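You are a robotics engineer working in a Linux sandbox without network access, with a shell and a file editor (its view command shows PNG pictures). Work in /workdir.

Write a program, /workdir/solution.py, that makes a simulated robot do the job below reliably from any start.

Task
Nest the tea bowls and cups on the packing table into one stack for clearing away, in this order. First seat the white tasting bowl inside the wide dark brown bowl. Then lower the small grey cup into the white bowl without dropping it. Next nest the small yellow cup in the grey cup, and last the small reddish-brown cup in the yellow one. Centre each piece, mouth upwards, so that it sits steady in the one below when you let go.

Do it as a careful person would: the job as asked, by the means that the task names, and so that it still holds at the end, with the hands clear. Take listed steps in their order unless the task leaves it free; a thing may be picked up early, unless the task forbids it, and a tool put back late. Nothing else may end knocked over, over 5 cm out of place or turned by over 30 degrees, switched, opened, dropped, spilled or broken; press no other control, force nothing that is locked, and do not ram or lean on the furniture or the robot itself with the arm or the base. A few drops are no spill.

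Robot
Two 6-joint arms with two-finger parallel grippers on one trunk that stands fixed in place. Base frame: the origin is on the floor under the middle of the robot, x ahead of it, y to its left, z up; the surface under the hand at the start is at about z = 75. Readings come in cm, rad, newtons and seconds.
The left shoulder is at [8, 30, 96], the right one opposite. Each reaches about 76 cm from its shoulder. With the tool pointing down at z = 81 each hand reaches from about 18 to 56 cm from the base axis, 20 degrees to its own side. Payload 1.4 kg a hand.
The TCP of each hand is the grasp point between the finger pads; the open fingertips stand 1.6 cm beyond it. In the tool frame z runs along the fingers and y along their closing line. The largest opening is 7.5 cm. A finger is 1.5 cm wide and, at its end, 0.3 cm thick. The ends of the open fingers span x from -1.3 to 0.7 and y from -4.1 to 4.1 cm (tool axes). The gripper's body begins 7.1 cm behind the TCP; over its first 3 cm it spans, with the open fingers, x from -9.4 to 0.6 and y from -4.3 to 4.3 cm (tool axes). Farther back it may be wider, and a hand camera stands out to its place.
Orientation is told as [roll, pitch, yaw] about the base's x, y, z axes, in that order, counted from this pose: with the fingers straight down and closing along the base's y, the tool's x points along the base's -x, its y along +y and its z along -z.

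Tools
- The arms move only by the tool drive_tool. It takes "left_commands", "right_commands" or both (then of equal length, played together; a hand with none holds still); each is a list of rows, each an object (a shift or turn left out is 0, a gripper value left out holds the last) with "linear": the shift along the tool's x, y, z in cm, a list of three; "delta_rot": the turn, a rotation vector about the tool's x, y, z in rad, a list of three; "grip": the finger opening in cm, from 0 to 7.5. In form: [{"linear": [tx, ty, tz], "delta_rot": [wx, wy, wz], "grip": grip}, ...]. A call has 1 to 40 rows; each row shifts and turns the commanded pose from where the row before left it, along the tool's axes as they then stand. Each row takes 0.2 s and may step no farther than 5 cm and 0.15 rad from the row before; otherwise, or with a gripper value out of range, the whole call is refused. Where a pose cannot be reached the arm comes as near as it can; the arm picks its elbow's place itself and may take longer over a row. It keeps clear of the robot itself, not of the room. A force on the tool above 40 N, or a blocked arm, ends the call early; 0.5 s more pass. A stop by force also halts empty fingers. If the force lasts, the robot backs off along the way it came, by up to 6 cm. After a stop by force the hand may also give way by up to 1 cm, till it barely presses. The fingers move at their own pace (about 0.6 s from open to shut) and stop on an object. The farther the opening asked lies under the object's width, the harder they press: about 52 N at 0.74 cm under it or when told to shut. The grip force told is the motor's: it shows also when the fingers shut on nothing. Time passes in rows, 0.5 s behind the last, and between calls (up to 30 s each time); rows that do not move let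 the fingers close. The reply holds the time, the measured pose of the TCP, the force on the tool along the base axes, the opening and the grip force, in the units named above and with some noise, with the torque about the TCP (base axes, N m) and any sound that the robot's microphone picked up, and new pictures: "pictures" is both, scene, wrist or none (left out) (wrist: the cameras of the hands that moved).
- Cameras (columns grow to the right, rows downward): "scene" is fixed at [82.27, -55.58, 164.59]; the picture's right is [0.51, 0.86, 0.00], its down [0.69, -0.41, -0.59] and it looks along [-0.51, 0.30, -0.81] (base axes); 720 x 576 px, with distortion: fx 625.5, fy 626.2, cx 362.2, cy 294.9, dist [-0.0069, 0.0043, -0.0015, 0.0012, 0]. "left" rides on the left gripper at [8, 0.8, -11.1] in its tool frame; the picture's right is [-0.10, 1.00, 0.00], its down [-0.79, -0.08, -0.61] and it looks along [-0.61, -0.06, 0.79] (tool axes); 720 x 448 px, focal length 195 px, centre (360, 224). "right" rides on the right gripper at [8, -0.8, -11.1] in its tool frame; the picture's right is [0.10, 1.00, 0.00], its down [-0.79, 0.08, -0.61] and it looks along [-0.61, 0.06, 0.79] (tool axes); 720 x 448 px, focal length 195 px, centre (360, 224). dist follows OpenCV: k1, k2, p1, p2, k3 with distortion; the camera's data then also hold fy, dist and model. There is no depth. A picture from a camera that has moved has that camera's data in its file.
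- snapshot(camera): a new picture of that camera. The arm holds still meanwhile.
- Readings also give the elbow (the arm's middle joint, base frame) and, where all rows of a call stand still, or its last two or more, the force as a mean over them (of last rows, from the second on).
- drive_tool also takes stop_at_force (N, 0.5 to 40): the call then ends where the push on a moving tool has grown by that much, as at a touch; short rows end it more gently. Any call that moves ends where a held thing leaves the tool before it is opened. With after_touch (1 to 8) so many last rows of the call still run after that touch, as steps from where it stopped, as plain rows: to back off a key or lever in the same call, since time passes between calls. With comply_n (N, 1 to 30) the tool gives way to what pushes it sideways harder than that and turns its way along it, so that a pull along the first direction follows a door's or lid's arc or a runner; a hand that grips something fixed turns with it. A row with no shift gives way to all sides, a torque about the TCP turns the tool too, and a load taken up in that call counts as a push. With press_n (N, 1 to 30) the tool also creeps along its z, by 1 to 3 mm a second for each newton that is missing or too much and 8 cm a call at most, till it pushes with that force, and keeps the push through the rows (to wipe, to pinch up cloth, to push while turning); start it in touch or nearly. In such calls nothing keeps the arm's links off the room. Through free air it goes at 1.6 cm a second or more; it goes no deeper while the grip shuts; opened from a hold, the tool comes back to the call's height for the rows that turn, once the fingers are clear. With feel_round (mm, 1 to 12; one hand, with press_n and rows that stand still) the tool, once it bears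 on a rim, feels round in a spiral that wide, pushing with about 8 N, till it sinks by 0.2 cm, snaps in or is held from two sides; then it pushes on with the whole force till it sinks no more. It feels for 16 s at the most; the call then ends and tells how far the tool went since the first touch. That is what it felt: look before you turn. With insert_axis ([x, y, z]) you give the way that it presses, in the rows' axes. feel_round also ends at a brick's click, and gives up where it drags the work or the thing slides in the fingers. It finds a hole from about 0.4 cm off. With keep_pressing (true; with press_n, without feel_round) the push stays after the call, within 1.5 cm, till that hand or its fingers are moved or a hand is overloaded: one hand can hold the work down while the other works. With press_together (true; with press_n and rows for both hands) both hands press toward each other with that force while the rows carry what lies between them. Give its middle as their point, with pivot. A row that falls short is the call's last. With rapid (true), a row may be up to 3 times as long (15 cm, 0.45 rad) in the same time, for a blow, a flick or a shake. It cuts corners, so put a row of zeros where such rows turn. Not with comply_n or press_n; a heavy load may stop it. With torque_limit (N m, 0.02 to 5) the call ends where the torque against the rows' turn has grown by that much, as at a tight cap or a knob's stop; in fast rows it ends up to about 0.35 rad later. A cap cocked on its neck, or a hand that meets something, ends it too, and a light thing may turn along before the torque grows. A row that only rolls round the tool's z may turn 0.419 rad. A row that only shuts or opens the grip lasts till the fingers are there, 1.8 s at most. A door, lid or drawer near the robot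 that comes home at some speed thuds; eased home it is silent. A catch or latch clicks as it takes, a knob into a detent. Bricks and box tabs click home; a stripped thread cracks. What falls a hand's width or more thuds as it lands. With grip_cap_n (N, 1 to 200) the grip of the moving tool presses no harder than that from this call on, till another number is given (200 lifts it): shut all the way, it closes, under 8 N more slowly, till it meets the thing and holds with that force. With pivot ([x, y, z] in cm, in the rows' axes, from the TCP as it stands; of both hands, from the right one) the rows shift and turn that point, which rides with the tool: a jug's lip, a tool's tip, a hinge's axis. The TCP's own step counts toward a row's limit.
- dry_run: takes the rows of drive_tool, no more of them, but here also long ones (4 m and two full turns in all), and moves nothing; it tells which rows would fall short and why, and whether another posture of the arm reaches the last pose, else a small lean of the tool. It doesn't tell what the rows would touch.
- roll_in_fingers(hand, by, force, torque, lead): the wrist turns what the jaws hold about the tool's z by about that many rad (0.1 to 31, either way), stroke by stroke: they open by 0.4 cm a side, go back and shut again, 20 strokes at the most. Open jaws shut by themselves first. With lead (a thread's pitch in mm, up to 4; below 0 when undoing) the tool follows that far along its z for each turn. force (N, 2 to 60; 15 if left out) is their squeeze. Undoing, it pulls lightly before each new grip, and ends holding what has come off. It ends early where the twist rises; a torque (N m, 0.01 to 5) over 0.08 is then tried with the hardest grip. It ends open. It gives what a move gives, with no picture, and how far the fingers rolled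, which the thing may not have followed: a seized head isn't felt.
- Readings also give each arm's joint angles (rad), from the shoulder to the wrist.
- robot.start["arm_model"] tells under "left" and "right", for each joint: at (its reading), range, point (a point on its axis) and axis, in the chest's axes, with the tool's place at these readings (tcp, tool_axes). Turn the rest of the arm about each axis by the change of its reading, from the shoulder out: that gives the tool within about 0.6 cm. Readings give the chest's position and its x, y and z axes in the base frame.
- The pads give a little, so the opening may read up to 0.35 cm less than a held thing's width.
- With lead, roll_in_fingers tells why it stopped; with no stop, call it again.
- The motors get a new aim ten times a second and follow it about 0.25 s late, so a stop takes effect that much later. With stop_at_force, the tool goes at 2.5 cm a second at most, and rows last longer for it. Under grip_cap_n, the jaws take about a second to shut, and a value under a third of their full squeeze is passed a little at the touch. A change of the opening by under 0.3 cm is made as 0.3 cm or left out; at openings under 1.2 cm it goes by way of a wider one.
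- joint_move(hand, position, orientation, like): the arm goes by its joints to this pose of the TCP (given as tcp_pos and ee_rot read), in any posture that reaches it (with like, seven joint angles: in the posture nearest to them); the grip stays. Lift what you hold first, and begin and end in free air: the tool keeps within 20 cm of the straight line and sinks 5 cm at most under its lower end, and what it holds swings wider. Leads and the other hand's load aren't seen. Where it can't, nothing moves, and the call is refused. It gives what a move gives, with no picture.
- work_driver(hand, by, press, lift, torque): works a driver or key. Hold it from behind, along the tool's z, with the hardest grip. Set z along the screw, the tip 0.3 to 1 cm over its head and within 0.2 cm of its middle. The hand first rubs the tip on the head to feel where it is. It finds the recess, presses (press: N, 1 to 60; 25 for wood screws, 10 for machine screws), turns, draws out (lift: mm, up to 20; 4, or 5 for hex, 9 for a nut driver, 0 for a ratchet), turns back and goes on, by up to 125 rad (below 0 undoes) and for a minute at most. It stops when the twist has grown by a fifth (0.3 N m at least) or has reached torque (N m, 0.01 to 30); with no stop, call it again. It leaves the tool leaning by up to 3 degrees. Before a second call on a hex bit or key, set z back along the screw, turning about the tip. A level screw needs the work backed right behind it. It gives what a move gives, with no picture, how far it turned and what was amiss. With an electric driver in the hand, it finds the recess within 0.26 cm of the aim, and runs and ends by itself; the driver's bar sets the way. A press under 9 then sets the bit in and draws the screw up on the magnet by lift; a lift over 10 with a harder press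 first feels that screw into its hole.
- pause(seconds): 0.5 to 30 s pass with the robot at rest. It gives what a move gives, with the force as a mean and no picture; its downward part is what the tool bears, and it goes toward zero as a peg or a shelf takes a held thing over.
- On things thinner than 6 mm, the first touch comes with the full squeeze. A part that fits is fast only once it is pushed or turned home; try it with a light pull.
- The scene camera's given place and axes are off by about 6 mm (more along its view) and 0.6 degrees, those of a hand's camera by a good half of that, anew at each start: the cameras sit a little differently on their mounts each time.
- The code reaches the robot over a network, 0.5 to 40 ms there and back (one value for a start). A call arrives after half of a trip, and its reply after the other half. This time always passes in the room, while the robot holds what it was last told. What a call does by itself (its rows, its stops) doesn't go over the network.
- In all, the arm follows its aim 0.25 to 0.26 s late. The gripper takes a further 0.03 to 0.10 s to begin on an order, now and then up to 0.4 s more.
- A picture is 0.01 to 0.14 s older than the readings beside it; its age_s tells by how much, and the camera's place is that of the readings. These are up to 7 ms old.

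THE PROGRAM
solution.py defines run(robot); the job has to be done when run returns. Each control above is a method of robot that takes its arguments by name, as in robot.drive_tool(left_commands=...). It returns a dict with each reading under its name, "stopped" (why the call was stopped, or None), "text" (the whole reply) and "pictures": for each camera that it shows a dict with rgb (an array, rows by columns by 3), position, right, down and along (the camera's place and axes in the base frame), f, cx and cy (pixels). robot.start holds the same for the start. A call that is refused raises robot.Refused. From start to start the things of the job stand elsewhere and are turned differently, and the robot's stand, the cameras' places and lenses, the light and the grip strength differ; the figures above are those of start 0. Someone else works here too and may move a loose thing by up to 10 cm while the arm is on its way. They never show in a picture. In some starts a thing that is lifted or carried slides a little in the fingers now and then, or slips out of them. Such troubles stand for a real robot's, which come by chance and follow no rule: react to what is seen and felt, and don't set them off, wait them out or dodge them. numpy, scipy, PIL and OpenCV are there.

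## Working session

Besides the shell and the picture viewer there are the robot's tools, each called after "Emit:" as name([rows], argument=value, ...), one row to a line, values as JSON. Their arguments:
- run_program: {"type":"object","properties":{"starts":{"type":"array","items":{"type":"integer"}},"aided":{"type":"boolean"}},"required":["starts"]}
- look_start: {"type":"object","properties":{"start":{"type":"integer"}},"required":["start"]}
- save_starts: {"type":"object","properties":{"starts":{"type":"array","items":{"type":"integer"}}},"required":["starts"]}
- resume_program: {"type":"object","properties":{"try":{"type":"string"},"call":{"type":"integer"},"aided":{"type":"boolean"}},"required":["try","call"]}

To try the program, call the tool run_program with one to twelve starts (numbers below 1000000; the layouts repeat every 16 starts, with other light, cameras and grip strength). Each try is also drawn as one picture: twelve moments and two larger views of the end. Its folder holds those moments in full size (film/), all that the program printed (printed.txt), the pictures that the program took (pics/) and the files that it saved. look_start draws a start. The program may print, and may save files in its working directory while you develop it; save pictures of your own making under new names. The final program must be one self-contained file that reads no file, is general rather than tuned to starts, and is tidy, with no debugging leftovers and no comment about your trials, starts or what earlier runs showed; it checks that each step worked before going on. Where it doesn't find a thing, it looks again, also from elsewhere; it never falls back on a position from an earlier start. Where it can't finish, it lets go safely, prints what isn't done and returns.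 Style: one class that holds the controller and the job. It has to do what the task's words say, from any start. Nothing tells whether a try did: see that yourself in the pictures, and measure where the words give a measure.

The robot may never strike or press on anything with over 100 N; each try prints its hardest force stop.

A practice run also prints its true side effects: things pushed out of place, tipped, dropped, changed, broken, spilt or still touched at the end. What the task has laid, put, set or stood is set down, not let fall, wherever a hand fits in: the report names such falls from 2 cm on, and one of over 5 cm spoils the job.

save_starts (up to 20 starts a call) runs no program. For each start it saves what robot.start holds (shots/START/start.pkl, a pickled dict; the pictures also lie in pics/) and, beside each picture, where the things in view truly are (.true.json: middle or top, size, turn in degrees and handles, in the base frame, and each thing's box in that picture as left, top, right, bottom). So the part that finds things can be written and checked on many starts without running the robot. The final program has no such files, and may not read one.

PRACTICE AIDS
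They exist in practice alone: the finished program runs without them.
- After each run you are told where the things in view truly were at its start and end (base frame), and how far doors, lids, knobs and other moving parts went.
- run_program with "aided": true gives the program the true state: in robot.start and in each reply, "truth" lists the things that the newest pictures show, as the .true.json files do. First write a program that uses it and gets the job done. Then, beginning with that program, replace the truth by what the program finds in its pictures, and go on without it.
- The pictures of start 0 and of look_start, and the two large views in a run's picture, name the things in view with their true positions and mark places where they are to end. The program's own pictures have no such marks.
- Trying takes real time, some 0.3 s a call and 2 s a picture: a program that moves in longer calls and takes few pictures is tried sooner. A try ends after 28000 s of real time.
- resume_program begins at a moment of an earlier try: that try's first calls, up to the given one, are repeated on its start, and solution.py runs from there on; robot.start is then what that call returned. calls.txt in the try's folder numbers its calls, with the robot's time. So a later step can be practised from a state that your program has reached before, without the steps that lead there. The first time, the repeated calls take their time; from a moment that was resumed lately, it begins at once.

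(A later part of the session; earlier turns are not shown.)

Emit:
run_program(starts=[600000,610001,620002,630003,640004,650005,660006,670007,680008,690009,700010,710011])

```text
start 600000: the program ran to its end; ended at 228 s after 115 calls; force stops 0; side effects: none; picture: runs/042_start600000/film.png
truly, at the start (base frame, cm): tasting bowl middle [38.2, -11.9, 77.3], turned 15.0 degrees; slop bowl middle [42.4, -41.3, 78.1], turned -4.0 degrees; tea cup middle [58.8, -20.6, 76.7], turned 90.0 degrees; tea cup middle [45.8, -53.9, 76.7], turned -80.0 degrees; tea cup middle [55.1, -41.9, 76.7], turned -103.0 degrees; display turntable plug middle [37.0, 49.0, 85.0], turned 90.0 degrees; display turntable cord middle [40.6, 44.8, 76.6]; turntable plate middle [53.5, 37.0, 79.0], turned to -0.0 degrees (shut 0.0, open 360.0); tea cloth middle [41.9, 11.4, 75.1], its own corners [[48.0, -0.8, 75.1], [51.4, 20.6, 75.1], [36.4, 23.2, 75.1], [33.0, 1.8, 75.2]], 100% lying open; display turntable middle [54.8, 37.0, 76.7], turned 90.0 degrees; teapot lid middle [52.5, -17.0, 81.0], turned 122.0 degrees; teapot middle [51.9, -17.7, 77.8], turned 52.0 degrees; tea jar middle [56.7, -31.3, 78.3], turned 90.0 degrees; worn gift box lid middle [60.7, 5.3, 82.0], turned 92.0 degrees; cork stopper middle [64.1, -33.3, 81.6], turned 90.0 degrees; kettle base plug middle [37.0, 71.0, 85.0], turned 90.0 degrees
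truly, at the end (base frame, cm): tasting bowl middle [42.5, -41.4, 77.9], turned -31.0 degrees; slop bowl middle [42.4, -41.3, 78.1], turned -4.0 degrees; tea cup middle [42.5, -41.5, 77.8], turned 70.0 degrees; tea cup middle [42.6, -41.5, 79.8], turned -67.0 degrees; tea cup middle [42.6, -41.4, 81.9], turned -108.0 degrees; display turntable plug middle [37.0, 49.0, 85.0], turned 90.0 degrees; teapot lid middle [52.5, -17.0, 81.0], turned 122.0 degrees; display turntable cord middle [40.6, 44.8, 76.6]; tea jar middle [56.7, -31.3, 78.3], turned 90.0 degrees; teapot middle [51.9, -17.7, 77.8], turned 52.0 degrees; turntable plate middle [53.5, 37.0, 79.0], turned to -0.0 degrees (shut 0.0, open 360.0); tea cloth middle [41.9, 11.4, 75.1], its own corners [[48.0, -0.8, 75.1], [51.4, 20.6, 75.1], [36.4, 23.2, 75.1], [33.0, 1.8, 75.2]], 100% lying open; cork stopper middle [64.1, -33.3, 81.6], turned 90.0 degrees; display turntable middle [54.8, 37.0, 76.7], turned 90.0 degrees; tea caddy middle [64.1, -33.3, 78.2], turned 90.0 degrees; clay teapot lid middle [66.9, -26.2, 80.7], turned 90.0 degrees
truly, parts that move: turntable plate turns from 0 (shut) to 360 (open) degrees: -0 at the start, -0 to -0 on the way, -0 at the end; ink pad lid turns from 0 (shut) to 180 (open) degrees: 180 at the start, 180 to 180 on the way, 180 at the end; dial turns from 0 (shut) to 355 (open) degrees: 0 at the start, 0 to 0 on the way, 0 at the end
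The white bowl is 0.1 cm off centre, -0.0 cm above its seat and tilted by 0 degrees.
The grey cup is 0.3 cm off centre, -0.1 cm above its seat and tilted by 1 degrees.
The yellow cup is 0.1 cm off centre, +0.2 cm above its seat and tilted by 4 degrees.
The reddish-brown cup is 0.1 cm off centre, +0.1 cm above its seat and tilted by 2 degrees.
The stack is complete.

start 610001: the program ran to its end; ended at 198 s after 102 calls; force stops 0; side effects: none; picture: runs/042_start610001/film.png
truly, at the start (base frame, cm): tasting bowl middle [38.4, -18.1, 77.3], turned -172.0 degrees; slop bowl middle [41.3, -37.4, 78.1], turned -178.0 degrees; tea cup middle [58.8, -20.6, 76.7], turned 90.0 degrees; tea cup middle [42.6, -50.4, 76.7], turned -175.0 degrees; tea cup middle [55.8, -46.8, 76.7], turned -178.0 degrees; display turntable plug middle [37.0, 49.0, 85.0], turned 90.0 degrees; display turntable cord middle [40.6, 44.8, 76.6]; turntable plate middle [53.5, 37.0, 79.0], turned to -0.0 degrees (shut 0.0, open 360.0); tea cloth middle [41.9, 11.4, 75.1], its own corners [[48.0, -0.8, 75.1], [51.4, 20.6, 75.1], [36.4, 23.2, 75.1], [33.0, 1.8, 75.2]], 100% lying open; display turntable middle [54.8, 37.0, 76.7], turned 90.0 degrees; teapot lid middle [52.5, -17.0, 81.0], turned 122.0 degrees; teapot middle [51.9, -17.7, 77.8], turned 52.0 degrees; tea jar middle [56.7, -31.3, 78.3], turned 90.0 degrees; turntable key middle [63.0, 37.0, 77.5], slid to -0.0 (shut 0.0, open 0.2); cork stopper middle [64.1, -33.3, 81.6], turned 90.0 degrees; worn gift box lid middle [60.7, 5.3, 82.0], turned 92.0 degrees
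truly, at the end (base frame, cm): tasting bowl middle [41.1, -37.6, 77.9], turned 154.0 degrees; slop bowl middle [41.3, -37.4, 78.1], turned -178.0 degrees; tea cup middle [41.1, -37.6, 77.8], turned 66.0 degrees; tea cup middle [41.1, -37.6, 79.8], turned -157.0 degrees; tea cup middle [41.1, -37.6, 81.9], turned -170.0 degrees; display turntable plug middle [37.0, 49.0, 85.0], turned 90.0 degrees; teapot lid middle [52.5, -17.0, 81.0], turned 122.0 degrees; display turntable cord middle [40.6, 44.8, 76.6]; tea jar middle [56.7, -31.3, 78.3], turned 90.0 degrees; teapot middle [51.9, -17.7, 77.8], turned 51.0 degrees; turntable plate middle [53.5, 37.0, 79.0], turned to -0.0 degrees (shut 0.0, open 360.0); tea cloth middle [41.9, 11.4, 75.1], its own corners [[48.0, -0.8, 75.1], [51.4, 20.6, 75.1], [36.4, 23.2, 75.1], [33.0, 1.8, 75.2]], 100% lying open; cork stopper middle [64.1, -33.3, 81.6], turned 90.0 degrees; display turntable middle [54.8, 37.0, 76.7], turned 90.0 degrees; tea caddy middle [64.1, -33.3, 78.2], turned 90.0 degrees; clay teapot lid middle [66.9, -26.2, 80.7], turned 90.0 degrees
truly, parts that move: turntable plate turns from 0 (shut) to 360 (open) degrees: -0 at the start, -0 to -0 on the way, -0 at the end; turntable key slides from 0 (shut) to 2 (open) mm: -0 at the start, -0 to -0 on the way, -0 at the end; ink pad lid turns from 0 (shut) to 180 (open) degrees: 180 at the start, 180 to 180 on the way, 180 at the end; dial turns from 0 (shut) to 355 (open) degrees: 0 at the start, 0 to 0 on the way, 0 at the end
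The white bowl is 0.3 cm off centre, -0.1 cm above its seat and tilted by 1 degrees.
The grey cup is 0.1 cm off centre, -0.1 cm above its seat and tilted by 2 degrees.
The yellow cup is 0.0 cm off centre, +0.1 cm above its seat and tilted by 3 degrees.
The reddish-brown cup is 0.2 cm off centre, +0.2 cm above its seat and tilted by 3 degrees.
The stack is complete.

start 620002: the program ran to its end; ended at 199 s after 98 calls; force stops 0; side effects: none; picture: runs/042_start620002/film.png
truly, at the start (base frame, cm): tasting bowl middle [39.0, -15.0, 77.3], turned 90.0 degrees; slop bowl middle [40.0, -36.0, 78.1], turned -156.0 degrees; tea cup middle [58.8, -20.6, 76.7], turned 90.0 degrees; tea cup middle [38.4, -52.8, 76.7], turned 106.0 degrees; tea cup middle [57.1, -46.3, 76.7], turned 29.0 degrees; display turntable plug middle [37.0, 49.0, 85.0], turned 90.0 degrees; display turntable cord middle [40.6, 44.8, 76.6]; turntable plate middle [53.5, 37.0, 79.0], turned to -0.0 degrees (shut 0.0, open 360.0); tea cloth middle [41.9, 11.4, 75.1], its own corners [[48.0, -0.8, 75.1], [51.4, 20.6, 75.1], [36.4, 23.2, 75.1], [33.0, 1.8, 75.2]], 100% lying open; display turntable middle [54.8, 37.0, 76.7], turned 90.0 degrees; teapot lid middle [52.5, -17.0, 81.0], turned 122.0 degrees; tea jar middle [56.7, -31.3, 78.3], turned 90.0 degrees; turntable key middle [63.0, 37.0, 77.5], slid to -0.0 (shut 0.0, open 0.2); rubber stamp middle [42.0, -65.0, 78.9], turned 90.0 degrees; teapot middle [51.9, -17.7, 77.8], turned 52.0 degrees; worn gift box lid middle [60.7, 5.3, 82.0], turned 92.0 degrees
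truly, at the end (base frame, cm): tasting bowl middle [40.0, -36.0, 77.9], turned 57.0 degrees; slop bowl middle [40.0, -36.0, 78.1], turned -156.0 degrees; tea cup middle [39.8, -36.0, 77.8], turned 70.0 degrees; tea cup middle [39.9, -36.0, 79.7], turned 131.0 degrees; tea cup middle [39.8, -36.0, 81.7], turned 32.0 degrees; display turntable plug middle [37.0, 49.0, 85.0], turned 90.0 degrees; teapot lid middle [52.5, -17.0, 81.0], turned 122.0 degrees; display turntable cord middle [40.6, 44.8, 76.6]; tea jar middle [56.7, -31.3, 78.3], turned 90.0 degrees; teapot middle [51.9, -17.7, 77.8], turned 51.0 degrees; turntable plate middle [53.5, 37.0, 79.0], turned to -0.0 degrees (shut 0.0, open 360.0); tea cloth middle [41.9, 11.4, 75.1], its own corners [[48.0, -0.8, 75.1], [51.4, 20.6, 75.1], [36.4, 23.2, 75.1], [33.0, 1.8, 75.2]], 100% lying open; cork stopper middle [64.1, -33.3, 81.6], turned 90.0 degrees; display turntable middle [54.8, 37.0, 76.7], turned 90.0 degrees; tea caddy middle [64.1, -33.3, 78.2], turned 90.0 degrees; clay teapot lid middle [66.9, -26.2, 80.7], turned 90.0 degrees
truly, parts that move: turntable plate turns from 0 (shut) to 360 (open) degrees: -0 at the start, -0 to -0 on the way, -0 at the end; turntable key slides from 0 (shut) to 2 (open) mm: -0 at the start, -0 to -0 on the way, -0 at the end; ink pad lid turns from 0 (shut) to 180 (open) degrees: 180 at the start, 180 to 180 on the way, 180 at the end; dial turns from 0 (shut) to 355 (open) degrees: 0 at the start, 0 to 0 on the way, 0 at the end
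The white bowl is 0.1 cm off centre, +0.0 cm above its seat and tilted by 0 degrees.
The grey cup is 0.1 cm off centre, -0.1 cm above its seat and tilted by 2 degrees.
The yellow cup is 0.0 cm off centre, -0.1 cm above its seat and tilted by 3 degrees.
The reddish-brown cup is 0.2 cm off centre, +0.2 cm above its seat and tilted by 2 degrees.
The stack is complete.

start 630003: the program ran to its end; ended at 199 s after 102 calls; force stops 0; side effects: none; picture: runs/042_start630003/film.png
truly, at the start (base frame, cm): tasting bowl middle [39.0, -15.0, 77.3], turned 90.0 degrees; slop bowl middle [39.0, -39.3, 78.1], turned 172.0 degrees; tea cup middle [58.8, -20.6, 76.7], turned 90.0 degrees; tea cup middle [39.3, -55.1, 76.7], turned -149.0 degrees; tea cup middle [54.5, -42.5, 76.7], turned 85.0 degrees; display turntable plug middle [37.0, 49.0, 85.0], turned 90.0 degrees; display turntable cord middle [40.6, 44.8, 76.6]; turntable plate middle [53.5, 37.0, 79.0], turned to -0.0 degrees (shut 0.0, open 360.0); tea cloth middle [41.9, 11.4, 75.1], its own corners [[48.0, -0.8, 75.1], [51.4, 20.6, 75.1], [36.4, 23.2, 75.1], [33.0, 1.8, 75.2]], 100% lying open; display turntable middle [54.8, 37.0, 76.7], turned 90.0 degrees; teapot lid middle [52.5, -17.0, 81.0], turned 122.0 degrees; teapot middle [51.9, -17.7, 77.8], turned 52.0 degrees; tea jar middle [56.7, -31.3, 78.3], turned 90.0 degrees; worn gift box lid middle [60.7, 5.3, 82.0], turned 92.0 degrees; kettle base plug middle [37.0, 71.0, 85.0], turned 90.0 degrees; rubber stamp middle [42.0, -65.0, 78.9], turned 90.0 degrees
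truly, at the end (base frame, cm): tasting bowl middle [39.1, -39.4, 77.9], turned 49.0 degrees; slop bowl middle [39.0, -39.3, 78.1], turned 172.0 degrees; tea cup middle [39.0, -39.4, 77.8], turned 64.0 degrees; tea cup middle [39.0, -39.4, 79.8], turned -127.0 degrees; tea cup middle [39.0, -39.5, 81.7], turned 84.0 degrees; display turntable plug middle [37.0, 49.0, 85.0], turned 90.0 degrees; teapot lid middle [52.5, -17.0, 81.0], turned 122.0 degrees; display turntable cord middle [40.6, 44.8, 76.6]; tea jar middle [56.7, -31.3, 78.3], turned 90.0 degrees; teapot middle [51.9, -17.7, 77.8], turned 52.0 degrees; turntable plate middle [53.5, 37.0, 79.0], turned to -0.0 degrees (shut 0.0, open 360.0); tea cloth middle [41.9, 11.4, 75.1], its own corners [[48.0, -0.8, 75.1], [51.4, 20.6, 75.1], [36.4, 23.2, 75.1], [33.0, 1.8, 75.2]], 100% lying open; cork stopper middle [64.1, -33.3, 81.6], turned 90.0 degrees; display turntable middle [54.8, 37.0, 76.7], turned 90.0 degrees; tea caddy middle [64.1, -33.3, 78.2], turned 90.0 degrees; clay teapot lid middle [66.9, -26.2, 80.7], turned 90.0 degrees
truly, parts that move: turntable plate turns from 0 (shut) to 360 (open) degrees: -0 at the start, -0 to -0 on the way, -0 at the end; ink pad lid turns from 0 (shut) to 180 (open) degrees: 180 at the start, 180 to 180 on the way, 180 at the end; dial turns from 0 (shut) to 355 (open) degrees: 0 at the start, 0 to 0 on the way, 0 at the end
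The white bowl is 0.1 cm off centre, -0.1 cm above its seat and tilted by 0 degrees.
The grey cup is 0.1 cm off centre, -0.0 cm above its seat and tilted by 1 degrees.
The yellow cup is 0.1 cm off centre, +0.0 cm above its seat and tilted by 2 degrees.
The reddish-brown cup is 0.1 cm off centre, +0.0 cm above its seat and tilted by 1 degrees.
The stack is complete.

start 640004: the program ran to its end; ended at 212 s after 107 calls; force stops 0; side effects: none; picture: runs/042_start640004/film.png
truly, at the start (base frame, cm): tasting bowl middle [38.2, -14.4, 77.3], turned 26.0 degrees; slop bowl middle [39.0, -38.8, 78.1], turned -3.0 degrees; tea cup middle [58.8, -25.6, 76.7], turned 90.0 degrees; tea cup middle [39.7, -55.8, 76.7], turned 152.0 degrees; tea cup middle [55.5, -49.5, 76.7], turned -55.0 degrees; display turntable plug middle [37.0, 44.0, 85.0], turned 90.0 degrees; display turntable cord middle [40.6, 39.8, 76.6]; turntable plate middle [53.5, 32.0, 79.0], turned to -0.0 degrees (shut 0.0, open 360.0); display turntable middle [54.8, 32.0, 76.7], turned 90.0 degrees; teapot lid middle [52.5, -22.0, 81.0], turned 122.0 degrees; tea cloth middle [41.9, 6.4, 75.1], its own corners [[48.0, -5.8, 75.1], [51.4, 15.6, 75.1], [36.4, 18.2, 75.1], [33.0, -3.2, 75.2]], 100% lying open; teapot middle [51.9, -22.7, 77.8], turned 52.0 degrees; kettle base plug middle [37.0, 66.0, 85.0], turned 90.0 degrees; tea jar middle [56.7, -36.3, 78.3], turned 90.0 degrees; turntable key middle [63.0, 32.0, 77.5], slid to -0.0 (shut 0.0, open 0.2); teapot lid middle [60.2, -15.9, 81.2], turned 162.0 degrees
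truly, at the end (base frame, cm): tasting bowl middle [39.1, -38.8, 77.9], turned -5.0 degrees; slop bowl middle [39.0, -38.8, 78.1], turned -3.0 degrees; tea cup middle [39.2, -38.8, 77.8], turned 70.0 degrees; tea cup middle [39.2, -38.8, 79.8], turned 175.0 degrees; tea cup middle [39.2, -38.8, 81.9], turned -49.0 degrees; display turntable plug middle [37.0, 44.0, 85.0], turned 90.0 degrees; teapot lid middle [52.5, -22.0, 81.0], turned 122.0 degrees; display turntable cord middle [40.6, 39.8, 76.6]; teapot middle [51.9, -22.7, 77.8], turned 52.0 degrees; tea jar middle [56.7, -36.3, 78.3], turned 90.0 degrees; turntable plate middle [53.5, 32.0, 79.0], turned to -0.0 degrees (shut 0.0, open 360.0); display turntable middle [54.8, 32.0, 76.7], turned 90.0 degrees; cork stopper middle [64.1, -38.3, 81.6], turned 90.0 degrees; teapot lid middle [60.2, -15.9, 81.2], turned 162.0 degrees; teapot middle [59.2, -16.0, 77.9], turned 3.0 degrees; tea caddy middle [64.1, -38.3, 78.2], turned 90.0 degrees
truly, parts that move: turntable plate turns from 0 (shut) to 360 (open) degrees: -0 at the start, -0 to -0 on the way, -0 at the end; turntable key slides from 0 (shut) to 2 (open) mm: -0 at the start, -0 to -0 on the way, -0 at the end; ink pad lid turns from 0 (shut) to 180 (open) degrees: 180 at the start, 180 to 180 on the way, 180 at the end; dial turns from 0 (shut) to 355 (open) degrees: 0 at the start, 0 to 0 on the way, 0 at the end
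The white bowl is 0.1 cm off centre, +0.1 cm above its seat and tilted by 0 degrees.
The grey cup is 0.3 cm off centre, -0.2 cm above its seat and tilted by 1 degrees.
The yellow cup is 0.0 cm off centre, +0.1 cm above its seat and tilted by 3 degrees.
The reddish-brown cup is 0.2 cm off centre, +0.2 cm above its seat and tilted by 1 degrees.
The stack is complete.

start 650005: the program ran to its end; ended at 202 s after 105 calls; force stops 0; side effects: none; picture: runs/042_start650005/film.png
truly, at the start (base frame, cm): tasting bowl middle [38.0, -17.4, 77.3], turned 177.0 degrees; slop bowl middle [40.1, -34.2, 78.1], turned -178.0 degrees; tea cup middle [58.8, -20.6, 76.7], turned 90.0 degrees; tea cup middle [40.4, -51.3, 76.7], turned -65.0 degrees; tea cup middle [52.7, -45.7, 76.7], turned -159.0 degrees; display turntable plug middle [37.0, 49.0, 85.0], turned 90.0 degrees; display turntable cord middle [40.6, 44.8, 76.6]; turntable plate middle [53.5, 37.0, 79.0], turned to -0.0 degrees (shut 0.0, open 360.0); tea cloth middle [41.9, 11.4, 75.1], its own corners [[48.0, -0.8, 75.1], [51.4, 20.6, 75.1], [36.4, 23.2, 75.1], [33.0, 1.8, 75.2]], 100% lying open; display turntable middle [54.8, 37.0, 76.7], turned 90.0 degrees; teapot lid middle [52.5, -17.0, 81.0], turned 122.0 degrees; tea jar middle [56.7, -31.3, 78.3], turned 90.0 degrees; teapot middle [51.9, -17.7, 77.8], turned 52.0 degrees; rubber stamp middle [42.0, -65.0, 78.9], turned 90.0 degrees; worn gift box lid middle [60.7, 5.3, 82.0], turned 92.0 degrees; cork stopper middle [64.1, -33.3, 81.6], turned 90.0 degrees
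truly, at the end (base frame, cm): tasting bowl middle [40.1, -34.2, 77.9], turned 154.0 degrees; slop bowl middle [40.1, -34.2, 78.1], turned -178.0 degrees; tea cup middle [40.2, -34.1, 77.8], turned 79.0 degrees; tea cup middle [40.2, -34.2, 79.7], turned -41.0 degrees; tea cup middle [40.2, -34.1, 81.7], turned -147.0 degrees; display turntable plug middle [37.0, 49.0, 85.0], turned 90.0 degrees; teapot lid middle [52.5, -17.0, 81.0], turned 122.0 degrees; display turntable cord middle [40.6, 44.8, 76.6]; tea jar middle [56.7, -31.3, 78.3], turned 90.0 degrees; teapot middle [51.9, -17.7, 77.8], turned 51.0 degrees; turntable plate middle [53.5, 37.0, 79.0], turned to -0.0 degrees (shut 0.0, open 360.0); tea cloth middle [41.9, 11.4, 75.1], its own corners [[48.0, -0.8, 75.1], [51.4, 20.6, 75.1], [36.4, 23.2, 75.1], [33.0, 1.8, 75.2]], 100% lying open; display turntable middle [54.8, 37.0, 76.7], turned 90.0 degrees; cork stopper middle [64.1, -33.3, 81.6], turned 90.0 degrees; tea caddy middle [64.1, -33.3, 78.2], turned 90.0 degrees; clay teapot lid middle [66.9, -26.2, 80.7], turned 90.0 degrees
truly, parts that move: turntable plate turns from 0 (shut) to 360 (open) degrees: -0 at the start, -0 to -0 on the way, -0 at the end; ink pad lid turns from 0 (shut) to 180 (open) degrees: 180 at the start, 180 to 180 on the way, 180 at the end; dial turns from 0 (shut) to 355 (open) degrees: 0 at the start, 0 to 0 on the way, 0 at the end
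The white bowl is 0.1 cm off centre, -0.1 cm above its seat and tilted by 1 degrees.
The grey cup is 0.0 cm off centre, -0.1 cm above its seat and tilted by 2 degrees.
The yellow cup is 0.1 cm off centre, -0.1 cm above its seat and tilted by 2 degrees.
The reddish-brown cup is 0.2 cm off centre, +0.2 cm above its seat and tilted by 2 degrees.
The stack is complete.

start 660006: the program ran to its end; ended at 196 s after 97 calls; force stops 0; side effects: none; picture: runs/042_start660006/film.png
truly, at the start (base frame, cm): tasting bowl middle [38.0, -14.4, 77.3], turned 76.0 degrees; slop bowl middle [38.9, -40.9, 78.1], turned 85.0 degrees; tea cup middle [58.8, -20.6, 76.7], turned 90.0 degrees; tea cup middle [44.3, -54.7, 76.7], turned 107.0 degrees; tea cup middle [56.4, -43.7, 76.7], turned -139.0 degrees; display turntable plug middle [37.0, 49.0, 85.0], turned 90.0 degrees; display turntable cord middle [40.6, 44.7, 76.6]; turntable plate middle [53.5, 37.0, 79.0], turned to -0.0 degrees (shut 0.0, open 360.0); tea jar middle [56.7, -31.3, 78.3], turned 90.0 degrees; tea cloth middle [41.9, 11.3, 75.1], its own corners [[48.0, -0.9, 75.1], [51.4, 20.6, 75.1], [36.4, 23.2, 75.1], [33.0, 1.8, 75.2]], 100% lying open; display turntable middle [54.8, 37.0, 76.7], turned 90.0 degrees; teapot lid middle [52.5, -17.0, 81.0], turned 122.0 degrees; teapot middle [51.9, -17.7, 77.8], turned 52.0 degrees; cork stopper middle [64.1, -33.3, 81.6], turned 90.0 degrees; rubber stamp middle [42.0, -65.0, 78.9], turned 90.0 degrees; tea caddy middle [64.1, -33.3, 78.2], turned 90.0 degrees
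truly, at the end (base frame, cm): tasting bowl middle [39.1, -41.0, 77.9], turned 31.0 degrees; slop bowl middle [38.9, -40.9, 78.1], turned 84.0 degrees; tea cup middle [39.0, -40.8, 77.8], turned 62.0 degrees; tea cup middle [39.0, -40.8, 79.7], turned 122.0 degrees; tea cup middle [39.0, -40.8, 81.7], turned -141.0 degrees; display turntable plug middle [37.0, 49.0, 85.0], turned 90.0 degrees; teapot lid middle [52.5, -17.0, 81.0], turned 122.0 degrees; display turntable cord middle [40.6, 44.7, 76.6]; tea jar middle [56.7, -31.3, 78.3], turned 90.0 degrees; teapot middle [51.9, -17.7, 77.8], turned 51.0 degrees; turntable plate middle [53.5, 37.0, 79.0], turned to -0.0 degrees (shut 0.0, open 360.0); tea cloth middle [41.9, 11.3, 75.1], its own corners [[48.0, -0.9, 75.1], [51.4, 20.6, 75.1], [36.4, 23.2, 75.1], [33.0, 1.8, 75.2]], 100% lying open; display turntable middle [54.8, 37.0, 76.7], turned 90.0 degrees; cork stopper middle [64.1, -33.3, 81.6], turned 90.0 degrees; tea caddy middle [64.1, -33.3, 78.2], turned 90.0 degrees; clay teapot lid middle [66.9, -26.3, 80.7], turned 90.0 degrees
truly, parts that move: turntable plate turns from 0 (shut) to 360 (open) degrees: -0 at the start, -0 to -0 on the way, -0 at the end; ink pad lid turns from 0 (shut) to 180 (open) degrees: 180 at the start, 180 to 180 on the way, 180 at the end; dial turns from 0 (shut) to 355 (open) degrees: 0 at the start, 0 to 0 on the way, 0 at the end
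The white bowl is 0.1 cm off centre, -0.1 cm above its seat and tilted by 1 degrees.
The grey cup is 0.1 cm off centre, -0.1 cm above its seat and tilted by 1 degrees.
The yellow cup is 0.0 cm off centre, -0.1 cm above its seat and tilted by 2 degrees.
The reddish-brown cup is 0.1 cm off centre, +0.1 cm above its seat and tilted by 1 degrees.
The stack is complete.

start 670007: the program ran to its end; ended at 214 s after 107 calls; force stops 0; side effects: none; picture: runs/042_start670007/film.png
truly, at the start (base frame, cm): tasting bowl middle [38.9, -9.4, 77.3], turned -84.0 degrees; slop bowl middle [39.3, -37.2, 78.1], turned 45.0 degrees; tea cup middle [58.8, -20.6, 76.7], turned 90.0 degrees; tea cup middle [46.0, -54.1, 76.7], turned -169.0 degrees; tea cup middle [57.0, -43.7, 76.7], turned -100.0 degrees; display turntable plug middle [37.0, 49.0, 85.0], turned 90.0 degrees; display turntable cord middle [40.6, 44.8, 76.6]; turntable plate middle [53.5, 37.0, 79.0], turned to -0.0 degrees (shut 0.0, open 360.0); tea cloth middle [41.9, 11.4, 75.1], its own corners [[48.0, -0.8, 75.1], [51.4, 20.6, 75.1], [36.4, 23.2, 75.1], [33.0, 1.8, 75.2]], 100% lying open; display turntable middle [54.8, 37.0, 76.7], turned 90.0 degrees; tea jar middle [56.7, -31.3, 78.3], turned 90.0 degrees; teapot lid middle [52.5, -17.0, 81.0], turned 122.0 degrees; teapot middle [51.9, -17.7, 77.8], turned 52.0 degrees; rubber stamp middle [42.0, -65.0, 78.9], turned 90.0 degrees; cork stopper middle [64.1, -33.3, 81.6], turned 90.0 degrees; tea caddy middle [64.1, -33.3, 78.2], turned 90.0 degrees
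truly, at the end (base frame, cm): tasting bowl middle [39.3, -37.2, 77.9], turned -126.0 degrees; slop bowl middle [39.3, -37.2, 78.1], turned 45.0 degrees; tea cup middle [39.3, -37.4, 77.8], turned 66.0 degrees; tea cup middle [39.4, -37.4, 79.7], turned -145.0 degrees; tea cup middle [39.3, -37.4, 81.7], turned -98.0 degrees; display turntable plug middle [37.0, 49.0, 85.0], turned 90.0 degrees; teapot lid middle [52.4, -17.0, 81.0], turned 121.0 degrees; tea jar middle [56.7, -31.3, 78.3], turned 90.0 degrees; teapot middle [51.8, -17.7, 77.8], turned 51.0 degrees; turntable plate middle [53.5, 37.0, 79.0], turned to -0.0 degrees (shut 0.0, open 360.0); tea cloth middle [41.9, 11.4, 75.1], its own corners [[48.0, -0.8, 75.1], [51.4, 20.6, 75.1], [36.4, 23.2, 75.1], [33.0, 1.8, 75.2]], 100% lying open; cork stopper middle [64.1, -33.3, 81.6], turned 90.0 degrees; display turntable middle [54.8, 37.0, 76.7], turned 90.0 degrees; tea caddy middle [64.1, -33.3, 78.2], turned 90.0 degrees; clay teapot lid middle [66.9, -26.2, 80.7], turned 90.0 degrees; teapot lid middle [60.2, -10.9, 81.2], turned 162.0 degrees
truly, parts that move: turntable plate turns from 0 (shut) to 360 (open) degrees: -0 at the start, -0 to -0 on the way, -0 at the end; ink pad lid turns from 0 (shut) to 180 (open) degrees: 180 at the start, 180 to 180 on the way, 180 at the end; dial turns from 0 (shut) to 355 (open) degrees: 0 at the start, 0 to 0 on the way, 0 at the end
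The white bowl is 0.1 cm off centre, -0.0 cm above its seat and tilted by 0 degrees.
The grey cup is 0.2 cm off centre, -0.1 cm above its seat and tilted by 1 degrees.
The yellow cup is 0.0 cm off centre, -0.0 cm above its seat and tilted by 1 degrees.
The reddish-brown cup is 0.2 cm off centre, +0.2 cm above its seat and tilted by 0 degrees.
The stack is complete.

start 680008: the program ran to its end; ended at 214 s after 108 calls; force stops 0; side effects: none; picture: runs/042_start680008/film.png
truly, at the start (base frame, cm): tasting bowl middle [43.4, -6.6, 77.3], turned 170.0 degrees; slop bowl middle [47.7, -37.1, 78.1], turned -87.0 degrees; tea cup middle [63.8, -20.6, 76.7], turned 90.0 degrees; tea cup middle [43.8, -50.5, 76.7], turned -140.0 degrees; tea cup middle [61.3, -44.9, 76.7], turned -176.0 degrees; display turntable plug middle [42.0, 49.0, 85.0], turned 90.0 degrees; display turntable cord middle [45.6, 44.8, 76.6]; tea cloth middle [46.9, 11.4, 75.1], its own corners [[53.0, -0.8, 75.1], [56.4, 20.6, 75.1], [41.4, 23.2, 75.1], [38.0, 1.8, 75.2]], 100% lying open; turntable plate middle [58.5, 37.0, 79.0], turned to -0.0 degrees (shut 0.0, open 360.0); display turntable middle [59.8, 37.0, 76.7], turned 90.0 degrees; rubber stamp middle [47.0, -65.0, 78.9], turned 90.0 degrees; teapot lid middle [57.5, -17.0, 81.0], turned 122.0 degrees; tea jar middle [61.7, -31.3, 78.3], turned 90.0 degrees; turntable key middle [68.0, 37.0, 77.5], slid to -0.0 (shut 0.0, open 0.2); teapot middle [56.9, -17.7, 77.8], turned 52.0 degrees
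truly, at the end (base frame, cm): tasting bowl middle [47.3, -37.1, 77.9], turned 129.0 degrees; slop bowl middle [47.7, -37.1, 78.1], turned -87.0 degrees; tea cup middle [47.4, -37.2, 77.8], turned 72.0 degrees; tea cup middle [47.4, -37.2, 79.8], turned -120.0 degrees; tea cup middle [47.4, -37.2, 81.9], turned -168.0 degrees; display turntable plug middle [42.0, 49.0, 85.0], turned 90.0 degrees; display turntable cord middle [45.6, 44.8, 76.6]; teapot lid middle [57.5, -17.0, 81.0], turned 122.0 degrees; tea jar middle [61.7, -31.3, 78.3], turned 90.0 degrees; teapot middle [56.9, -17.7, 77.8], turned 51.0 degrees; tea cloth middle [46.9, 11.4, 75.1], its own corners [[53.0, -0.8, 75.1], [56.4, 20.6, 75.1], [41.4, 23.2, 75.1], [38.0, 1.8, 75.2]], 100% lying open; turntable plate middle [58.5, 37.0, 79.0], turned to -0.0 degrees (shut 0.0, open 360.0); display turntable middle [59.8, 37.0, 76.7], turned 90.0 degrees; cork stopper middle [69.1, -33.3, 81.6], turned 90.0 degrees; tea caddy middle [69.1, -33.3, 78.2], turned 90.0 degrees; rubber stamp middle [47.0, -65.0, 78.9], turned 90.0 degrees
truly, parts that move: turntable plate turns from 0 (shut) to 360 (open) degrees: -0 at the start, -0 to -0 on the way, -0 at the end; turntable key slides from 0 (shut) to 2 (open) mm: -0 at the start, -0 to -0 on the way, -0 at the end; ink pad lid turns from 0 (shut) to 180 (open) degrees: 180 at the start, 180 to 180 on the way, 180 at the end; dial turns from 0 (shut) to 355 (open) degrees: 0 at the start, 0 to 0 on the way, 0 at the end
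The white bowl is 0.4 cm off centre, +0.0 cm above its seat and tilted by 0 degrees.
The grey cup is 0.2 cm off centre, -0.2 cm above its seat and tilted by 2 degrees.
The yellow cup is 0.0 cm off centre, +0.2 cm above its seat and tilted by 2 degrees.
The reddish-brown cup is 0.2 cm off centre, +0.2 cm above its seat and tilted by 1 degrees.
The stack is complete.

start 690009: the program ran to its end; ended at 209 s after 107 calls; force stops 0; side effects: none; picture: runs/042_start690009/film.png
truly, at the start (base frame, cm): tasting bowl middle [38.4, -12.4, 77.3], turned 0.0 degrees; slop bowl middle [41.6, -39.7, 78.1], turned -1.0 degrees; tea cup middle [58.8, -20.6, 76.7], turned 90.0 degrees; tea cup middle [41.0, -54.5, 76.7], turned 53.0 degrees; tea cup middle [56.2, -45.1, 76.7], turned 13.0 degrees; display turntable plug middle [37.0, 49.0, 85.0], turned 90.0 degrees; display turntable cord middle [40.6, 44.7, 76.6]; turntable plate middle [53.5, 37.0, 79.0], turned to -0.0 degrees (shut 0.0, open 360.0); rubber stamp middle [42.0, -65.0, 78.9], turned 90.0 degrees; tea cloth middle [41.9, 11.3, 75.1], its own corners [[48.0, -0.9, 75.1], [51.4, 20.6, 75.1], [36.4, 23.2, 75.1], [33.0, 1.8, 75.2]], 100% lying open; display turntable middle [54.8, 37.0, 76.7], turned 90.0 degrees; tea jar middle [56.7, -31.3, 78.3], turned 90.0 degrees; old order slip middle [56.0, -57.5, 75.0], its own corners [[59.6, -64.6, 75.0], [61.4, -51.7, 75.0], [52.4, -50.4, 75.0], [50.6, -63.3, 75.0]], 100% lying open; cork stopper middle [64.1, -33.3, 81.6], turned 90.0 degrees; turntable key middle [63.0, 37.0, 77.5], slid to -0.0 (shut 0.0, open 0.2); teapot lid middle [52.5, -17.0, 81.0], turned 122.0 degrees
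truly, at the end (base frame, cm): tasting bowl middle [41.3, -39.7, 77.9], turned -43.0 degrees; slop bowl middle [41.6, -39.7, 78.1], turned -1.0 degrees; tea cup middle [41.3, -39.5, 77.8], turned 70.0 degrees; tea cup middle [41.4, -39.5, 79.8], turned 74.0 degrees; tea cup middle [41.3, -39.6, 81.7], turned 14.0 degrees; display turntable plug middle [37.0, 49.0, 85.0], turned 90.0 degrees; teapot lid middle [52.5, -17.0, 81.0], turned 122.0 degrees; display turntable cord middle [40.6, 44.7, 76.6]; tea jar middle [56.7, -31.3, 78.3], turned 90.0 degrees; teapot middle [51.9, -17.7, 77.8], turned 52.0 degrees; turntable plate middle [53.5, 37.0, 79.0], turned to -0.0 degrees (shut 0.0, open 360.0); tea cloth middle [41.9, 11.3, 75.1], its own corners [[48.0, -0.9, 75.1], [51.4, 20.6, 75.1], [36.4, 23.2, 75.1], [33.0, 1.8, 75.2]], 100% lying open; cork stopper middle [64.1, -33.3, 81.6], turned 90.0 degrees; display turntable middle [54.8, 37.0, 76.7], turned 90.0 degrees; tea caddy middle [64.1, -33.3, 78.2], turned 90.0 degrees; clay teapot lid middle [66.9, -26.3, 80.7], turned 90.0 degrees
truly, parts that move: turntable plate turns from 0 (shut) to 360 (open) degrees: -0 at the start, -0 to -0 on the way, -0 at the end; turntable key slides from 0 (shut) to 2 (open) mm: -0 at the start, -0 to -0 on the way, -0 at the end; ink pad lid turns from 0 (shut) to 180 (open) degrees: 180 at the start, 180 to 180 on the way, 180 at the end; dial turns from 0 (shut) to 355 (open) degrees: 0 at the start, 0 to 0 on the way, 0 at the end
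The white bowl is 0.2 cm off centre, -0.0 cm above its seat and tilted by 0 degrees.
The grey cup is 0.2 cm off centre, -0.1 cm above its seat and tilted by 1 degrees.
The yellow cup is 0.1 cm off centre, +0.1 cm above its seat and tilted by 3 degrees.
The reddish-brown cup is 0.2 cm off centre, +0.0 cm above its seat and tilted by 2 degrees.
The stack is complete.

start 700010: the program ran to its end; ended at 196 s after 98 calls; force stops 0; side effects: none; picture: runs/042_start700010/film.png
truly, at the start (base frame, cm): tasting bowl middle [39.0, -15.0, 77.3], turned 90.0 degrees; slop bowl middle [40.7, -36.3, 78.1], turned 83.0 degrees; tea cup middle [58.8, -20.6, 76.7], turned 90.0 degrees; tea cup middle [43.8, -52.3, 76.7], turned -25.0 degrees; tea cup middle [56.9, -42.4, 76.7], turned -27.0 degrees; display turntable plug middle [37.0, 49.0, 85.0], turned 90.0 degrees; display turntable cord middle [40.6, 44.8, 76.6]; turntable plate middle [53.5, 37.0, 79.0], turned to -0.0 degrees (shut 0.0, open 360.0); tea cloth middle [41.9, 11.4, 75.1], its own corners [[48.0, -0.8, 75.1], [51.4, 20.6, 75.1], [36.4, 23.2, 75.1], [33.0, 1.8, 75.2]], 100% lying open; display turntable middle [54.8, 37.0, 76.7], turned 90.0 degrees; teapot lid middle [52.5, -17.0, 81.0], turned 122.0 degrees; teapot middle [51.9, -17.7, 77.8], turned 52.0 degrees; tea jar middle [56.7, -31.3, 78.3], turned 90.0 degrees; worn gift box lid middle [60.7, 5.3, 82.0], turned 92.0 degrees; cork stopper middle [64.1, -33.3, 81.6], turned 90.0 degrees; kettle base plug middle [37.0, 71.0, 85.0], turned 90.0 degrees
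truly, at the end (base frame, cm): tasting bowl middle [40.8, -36.3, 77.9], turned 55.0 degrees; slop bowl middle [40.7, -36.3, 78.1], turned 83.0 degrees; tea cup middle [40.9, -36.3, 77.8], turned 70.0 degrees; tea cup middle [40.8, -36.3, 79.8], turned -3.0 degrees; tea cup middle [40.9, -36.3, 81.9], turned -23.0 degrees; display turntable plug middle [37.0, 49.0, 85.0], turned 90.0 degrees; teapot lid middle [52.5, -17.0, 81.0], turned 122.0 degrees; display turntable cord middle [40.6, 44.8, 76.6]; tea jar middle [56.7, -31.3, 78.3], turned 90.0 degrees; teapot middle [51.9, -17.7, 77.8], turned 52.0 degrees; turntable plate middle [53.5, 37.0, 79.0], turned to -0.0 degrees (shut 0.0, open 360.0); tea cloth middle [41.9, 11.4, 75.1], its own corners [[48.0, -0.8, 75.1], [51.4, 20.6, 75.1], [36.4, 23.2, 75.1], [33.0, 1.8, 75.2]], 100% lying open; cork stopper middle [64.1, -33.3, 81.6], turned 90.0 degrees; display turntable middle [54.8, 37.0, 76.7], turned 90.0 degrees; tea caddy middle [64.1, -33.3, 78.2], turned 90.0 degrees; clay teapot lid middle [66.9, -26.2, 80.7], turned 90.0 degrees
truly, parts that move: turntable plate turns from 0 (shut) to 360 (open) degrees: -0 at the start, -0 to -0 on the way, -0 at the end; ink pad lid turns from 0 (shut) to 180 (open) degrees: 180 at the start, 180 to 180 on the way, 180 at the end; dial turns from 0 (shut) to 355 (open) degrees: 0 at the start, 0 to 0 on the way, 0 at the end
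The white bowl is 0.1 cm off centre, -0.1 cm above its seat and tilted by 0 degrees.
The grey cup is 0.1 cm off centre, -0.1 cm above its seat and tilted by 1 degrees.
The yellow cup is 0.0 cm off centre, +0.1 cm above its seat and tilted by 1 degrees.
The reddish-brown cup is 0.1 cm off centre, +0.2 cm above its seat and tilted by 1 degrees.
The stack is complete.

start 710011: the program ran to its end; ended at 199 s after 102 calls; force stops 0; side effects: none; picture: runs/042_start710011/film.png
truly, at the start (base frame, cm): tasting bowl middle [38.0, -7.1, 77.3], turned 113.0 degrees; slop bowl middle [40.1, -38.3, 78.1], turned 75.0 degrees; tea cup middle [58.8, -20.6, 76.7], turned 90.0 degrees; tea cup middle [46.4, -55.3, 76.7], turned -58.0 degrees; tea cup middle [55.2, -40.8, 76.7], turned -157.0 degrees; display turntable plug middle [37.0, 49.0, 85.0], turned 90.0 degrees; display turntable cord middle [40.6, 44.7, 76.6]; turntable plate middle [53.5, 37.0, 79.0], turned to -0.0 degrees (shut 0.0, open 360.0); tea cloth middle [41.9, 11.3, 75.1], its own corners [[48.0, -0.9, 75.1], [51.4, 20.6, 75.1], [36.4, 23.2, 75.1], [33.0, 1.8, 75.2]], 100% lying open; display turntable middle [54.8, 37.0, 76.7], turned 90.0 degrees; rubber stamp middle [42.0, -65.0, 78.9], turned 90.0 degrees; tea jar middle [56.7, -31.3, 78.3], turned 90.0 degrees; teapot lid middle [52.5, -17.0, 81.0], turned 122.0 degrees; teapot middle [51.9, -17.7, 77.8], turned 52.0 degrees; worn gift box lid middle [60.7, 5.2, 82.0], turned 92.0 degrees; cork stopper middle [64.1, -33.3, 81.6], turned 90.0 degrees
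truly, at the end (base frame, cm): tasting bowl middle [40.3, -38.4, 77.9], turned 63.0 degrees; slop bowl middle [40.1, -38.3, 78.1], turned 75.0 degrees; tea cup middle [40.3, -38.4, 77.8], turned 67.0 degrees; tea cup middle [40.3, -38.4, 79.8], turned -39.0 degrees; tea cup middle [40.3, -38.4, 81.8], turned -158.0 degrees; display turntable plug middle [37.0, 49.0, 85.0], turned 90.0 degrees; teapot lid middle [52.5, -17.0, 81.0], turned 122.0 degrees; display turntable cord middle [40.6, 44.7, 76.6]; tea jar middle [56.7, -31.3, 78.3], turned 90.0 degrees; teapot middle [51.9, -17.7, 77.8], turned 51.0 degrees; turntable plate middle [53.5, 37.0, 79.0], turned to -0.0 degrees (shut 0.0, open 360.0); tea cloth middle [41.9, 11.3, 75.1], its own corners [[48.0, -0.9, 75.1], [51.4, 20.6, 75.1], [36.4, 23.2, 75.1], [33.0, 1.8, 75.2]], 100% lying open; cork stopper middle [64.1, -33.3, 81.6], turned 90.0 degrees; display turntable middle [54.8, 37.0, 76.7], turned 90.0 degrees; tea caddy middle [64.1, -33.3, 78.2], turned 90.0 degrees; clay teapot lid middle [66.9, -26.3, 80.7], turned 90.0 degrees
truly, parts that move: turntable plate turns from 0 (shut) to 360 (open) degrees: -0 at the start, -0 to -0 on the way, -0 at the end; ink pad lid turns from 0 (shut) to 180 (open) degrees: 180 at the start, 180 to 180 on the way, 180 at the end; dial turns from 0 (shut) to 355 (open) degrees: 0 at the start, 0 to 0 on the way, 0 at the end
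The white bowl is 0.1 cm off centre, -0.1 cm above its seat and tilted by 1 degrees.
The grey cup is 0.0 cm off centre, -0.1 cm above its seat and tilted by 2 degrees.
The yellow cup is 0.1 cm off centre, +0.1 cm above its seat and tilted by 2 degrees.
The reddish-brown cup is 0.1 cm off centre, +0.0 cm above its seat and tilted by 2 degrees.
The stack is complete.
```

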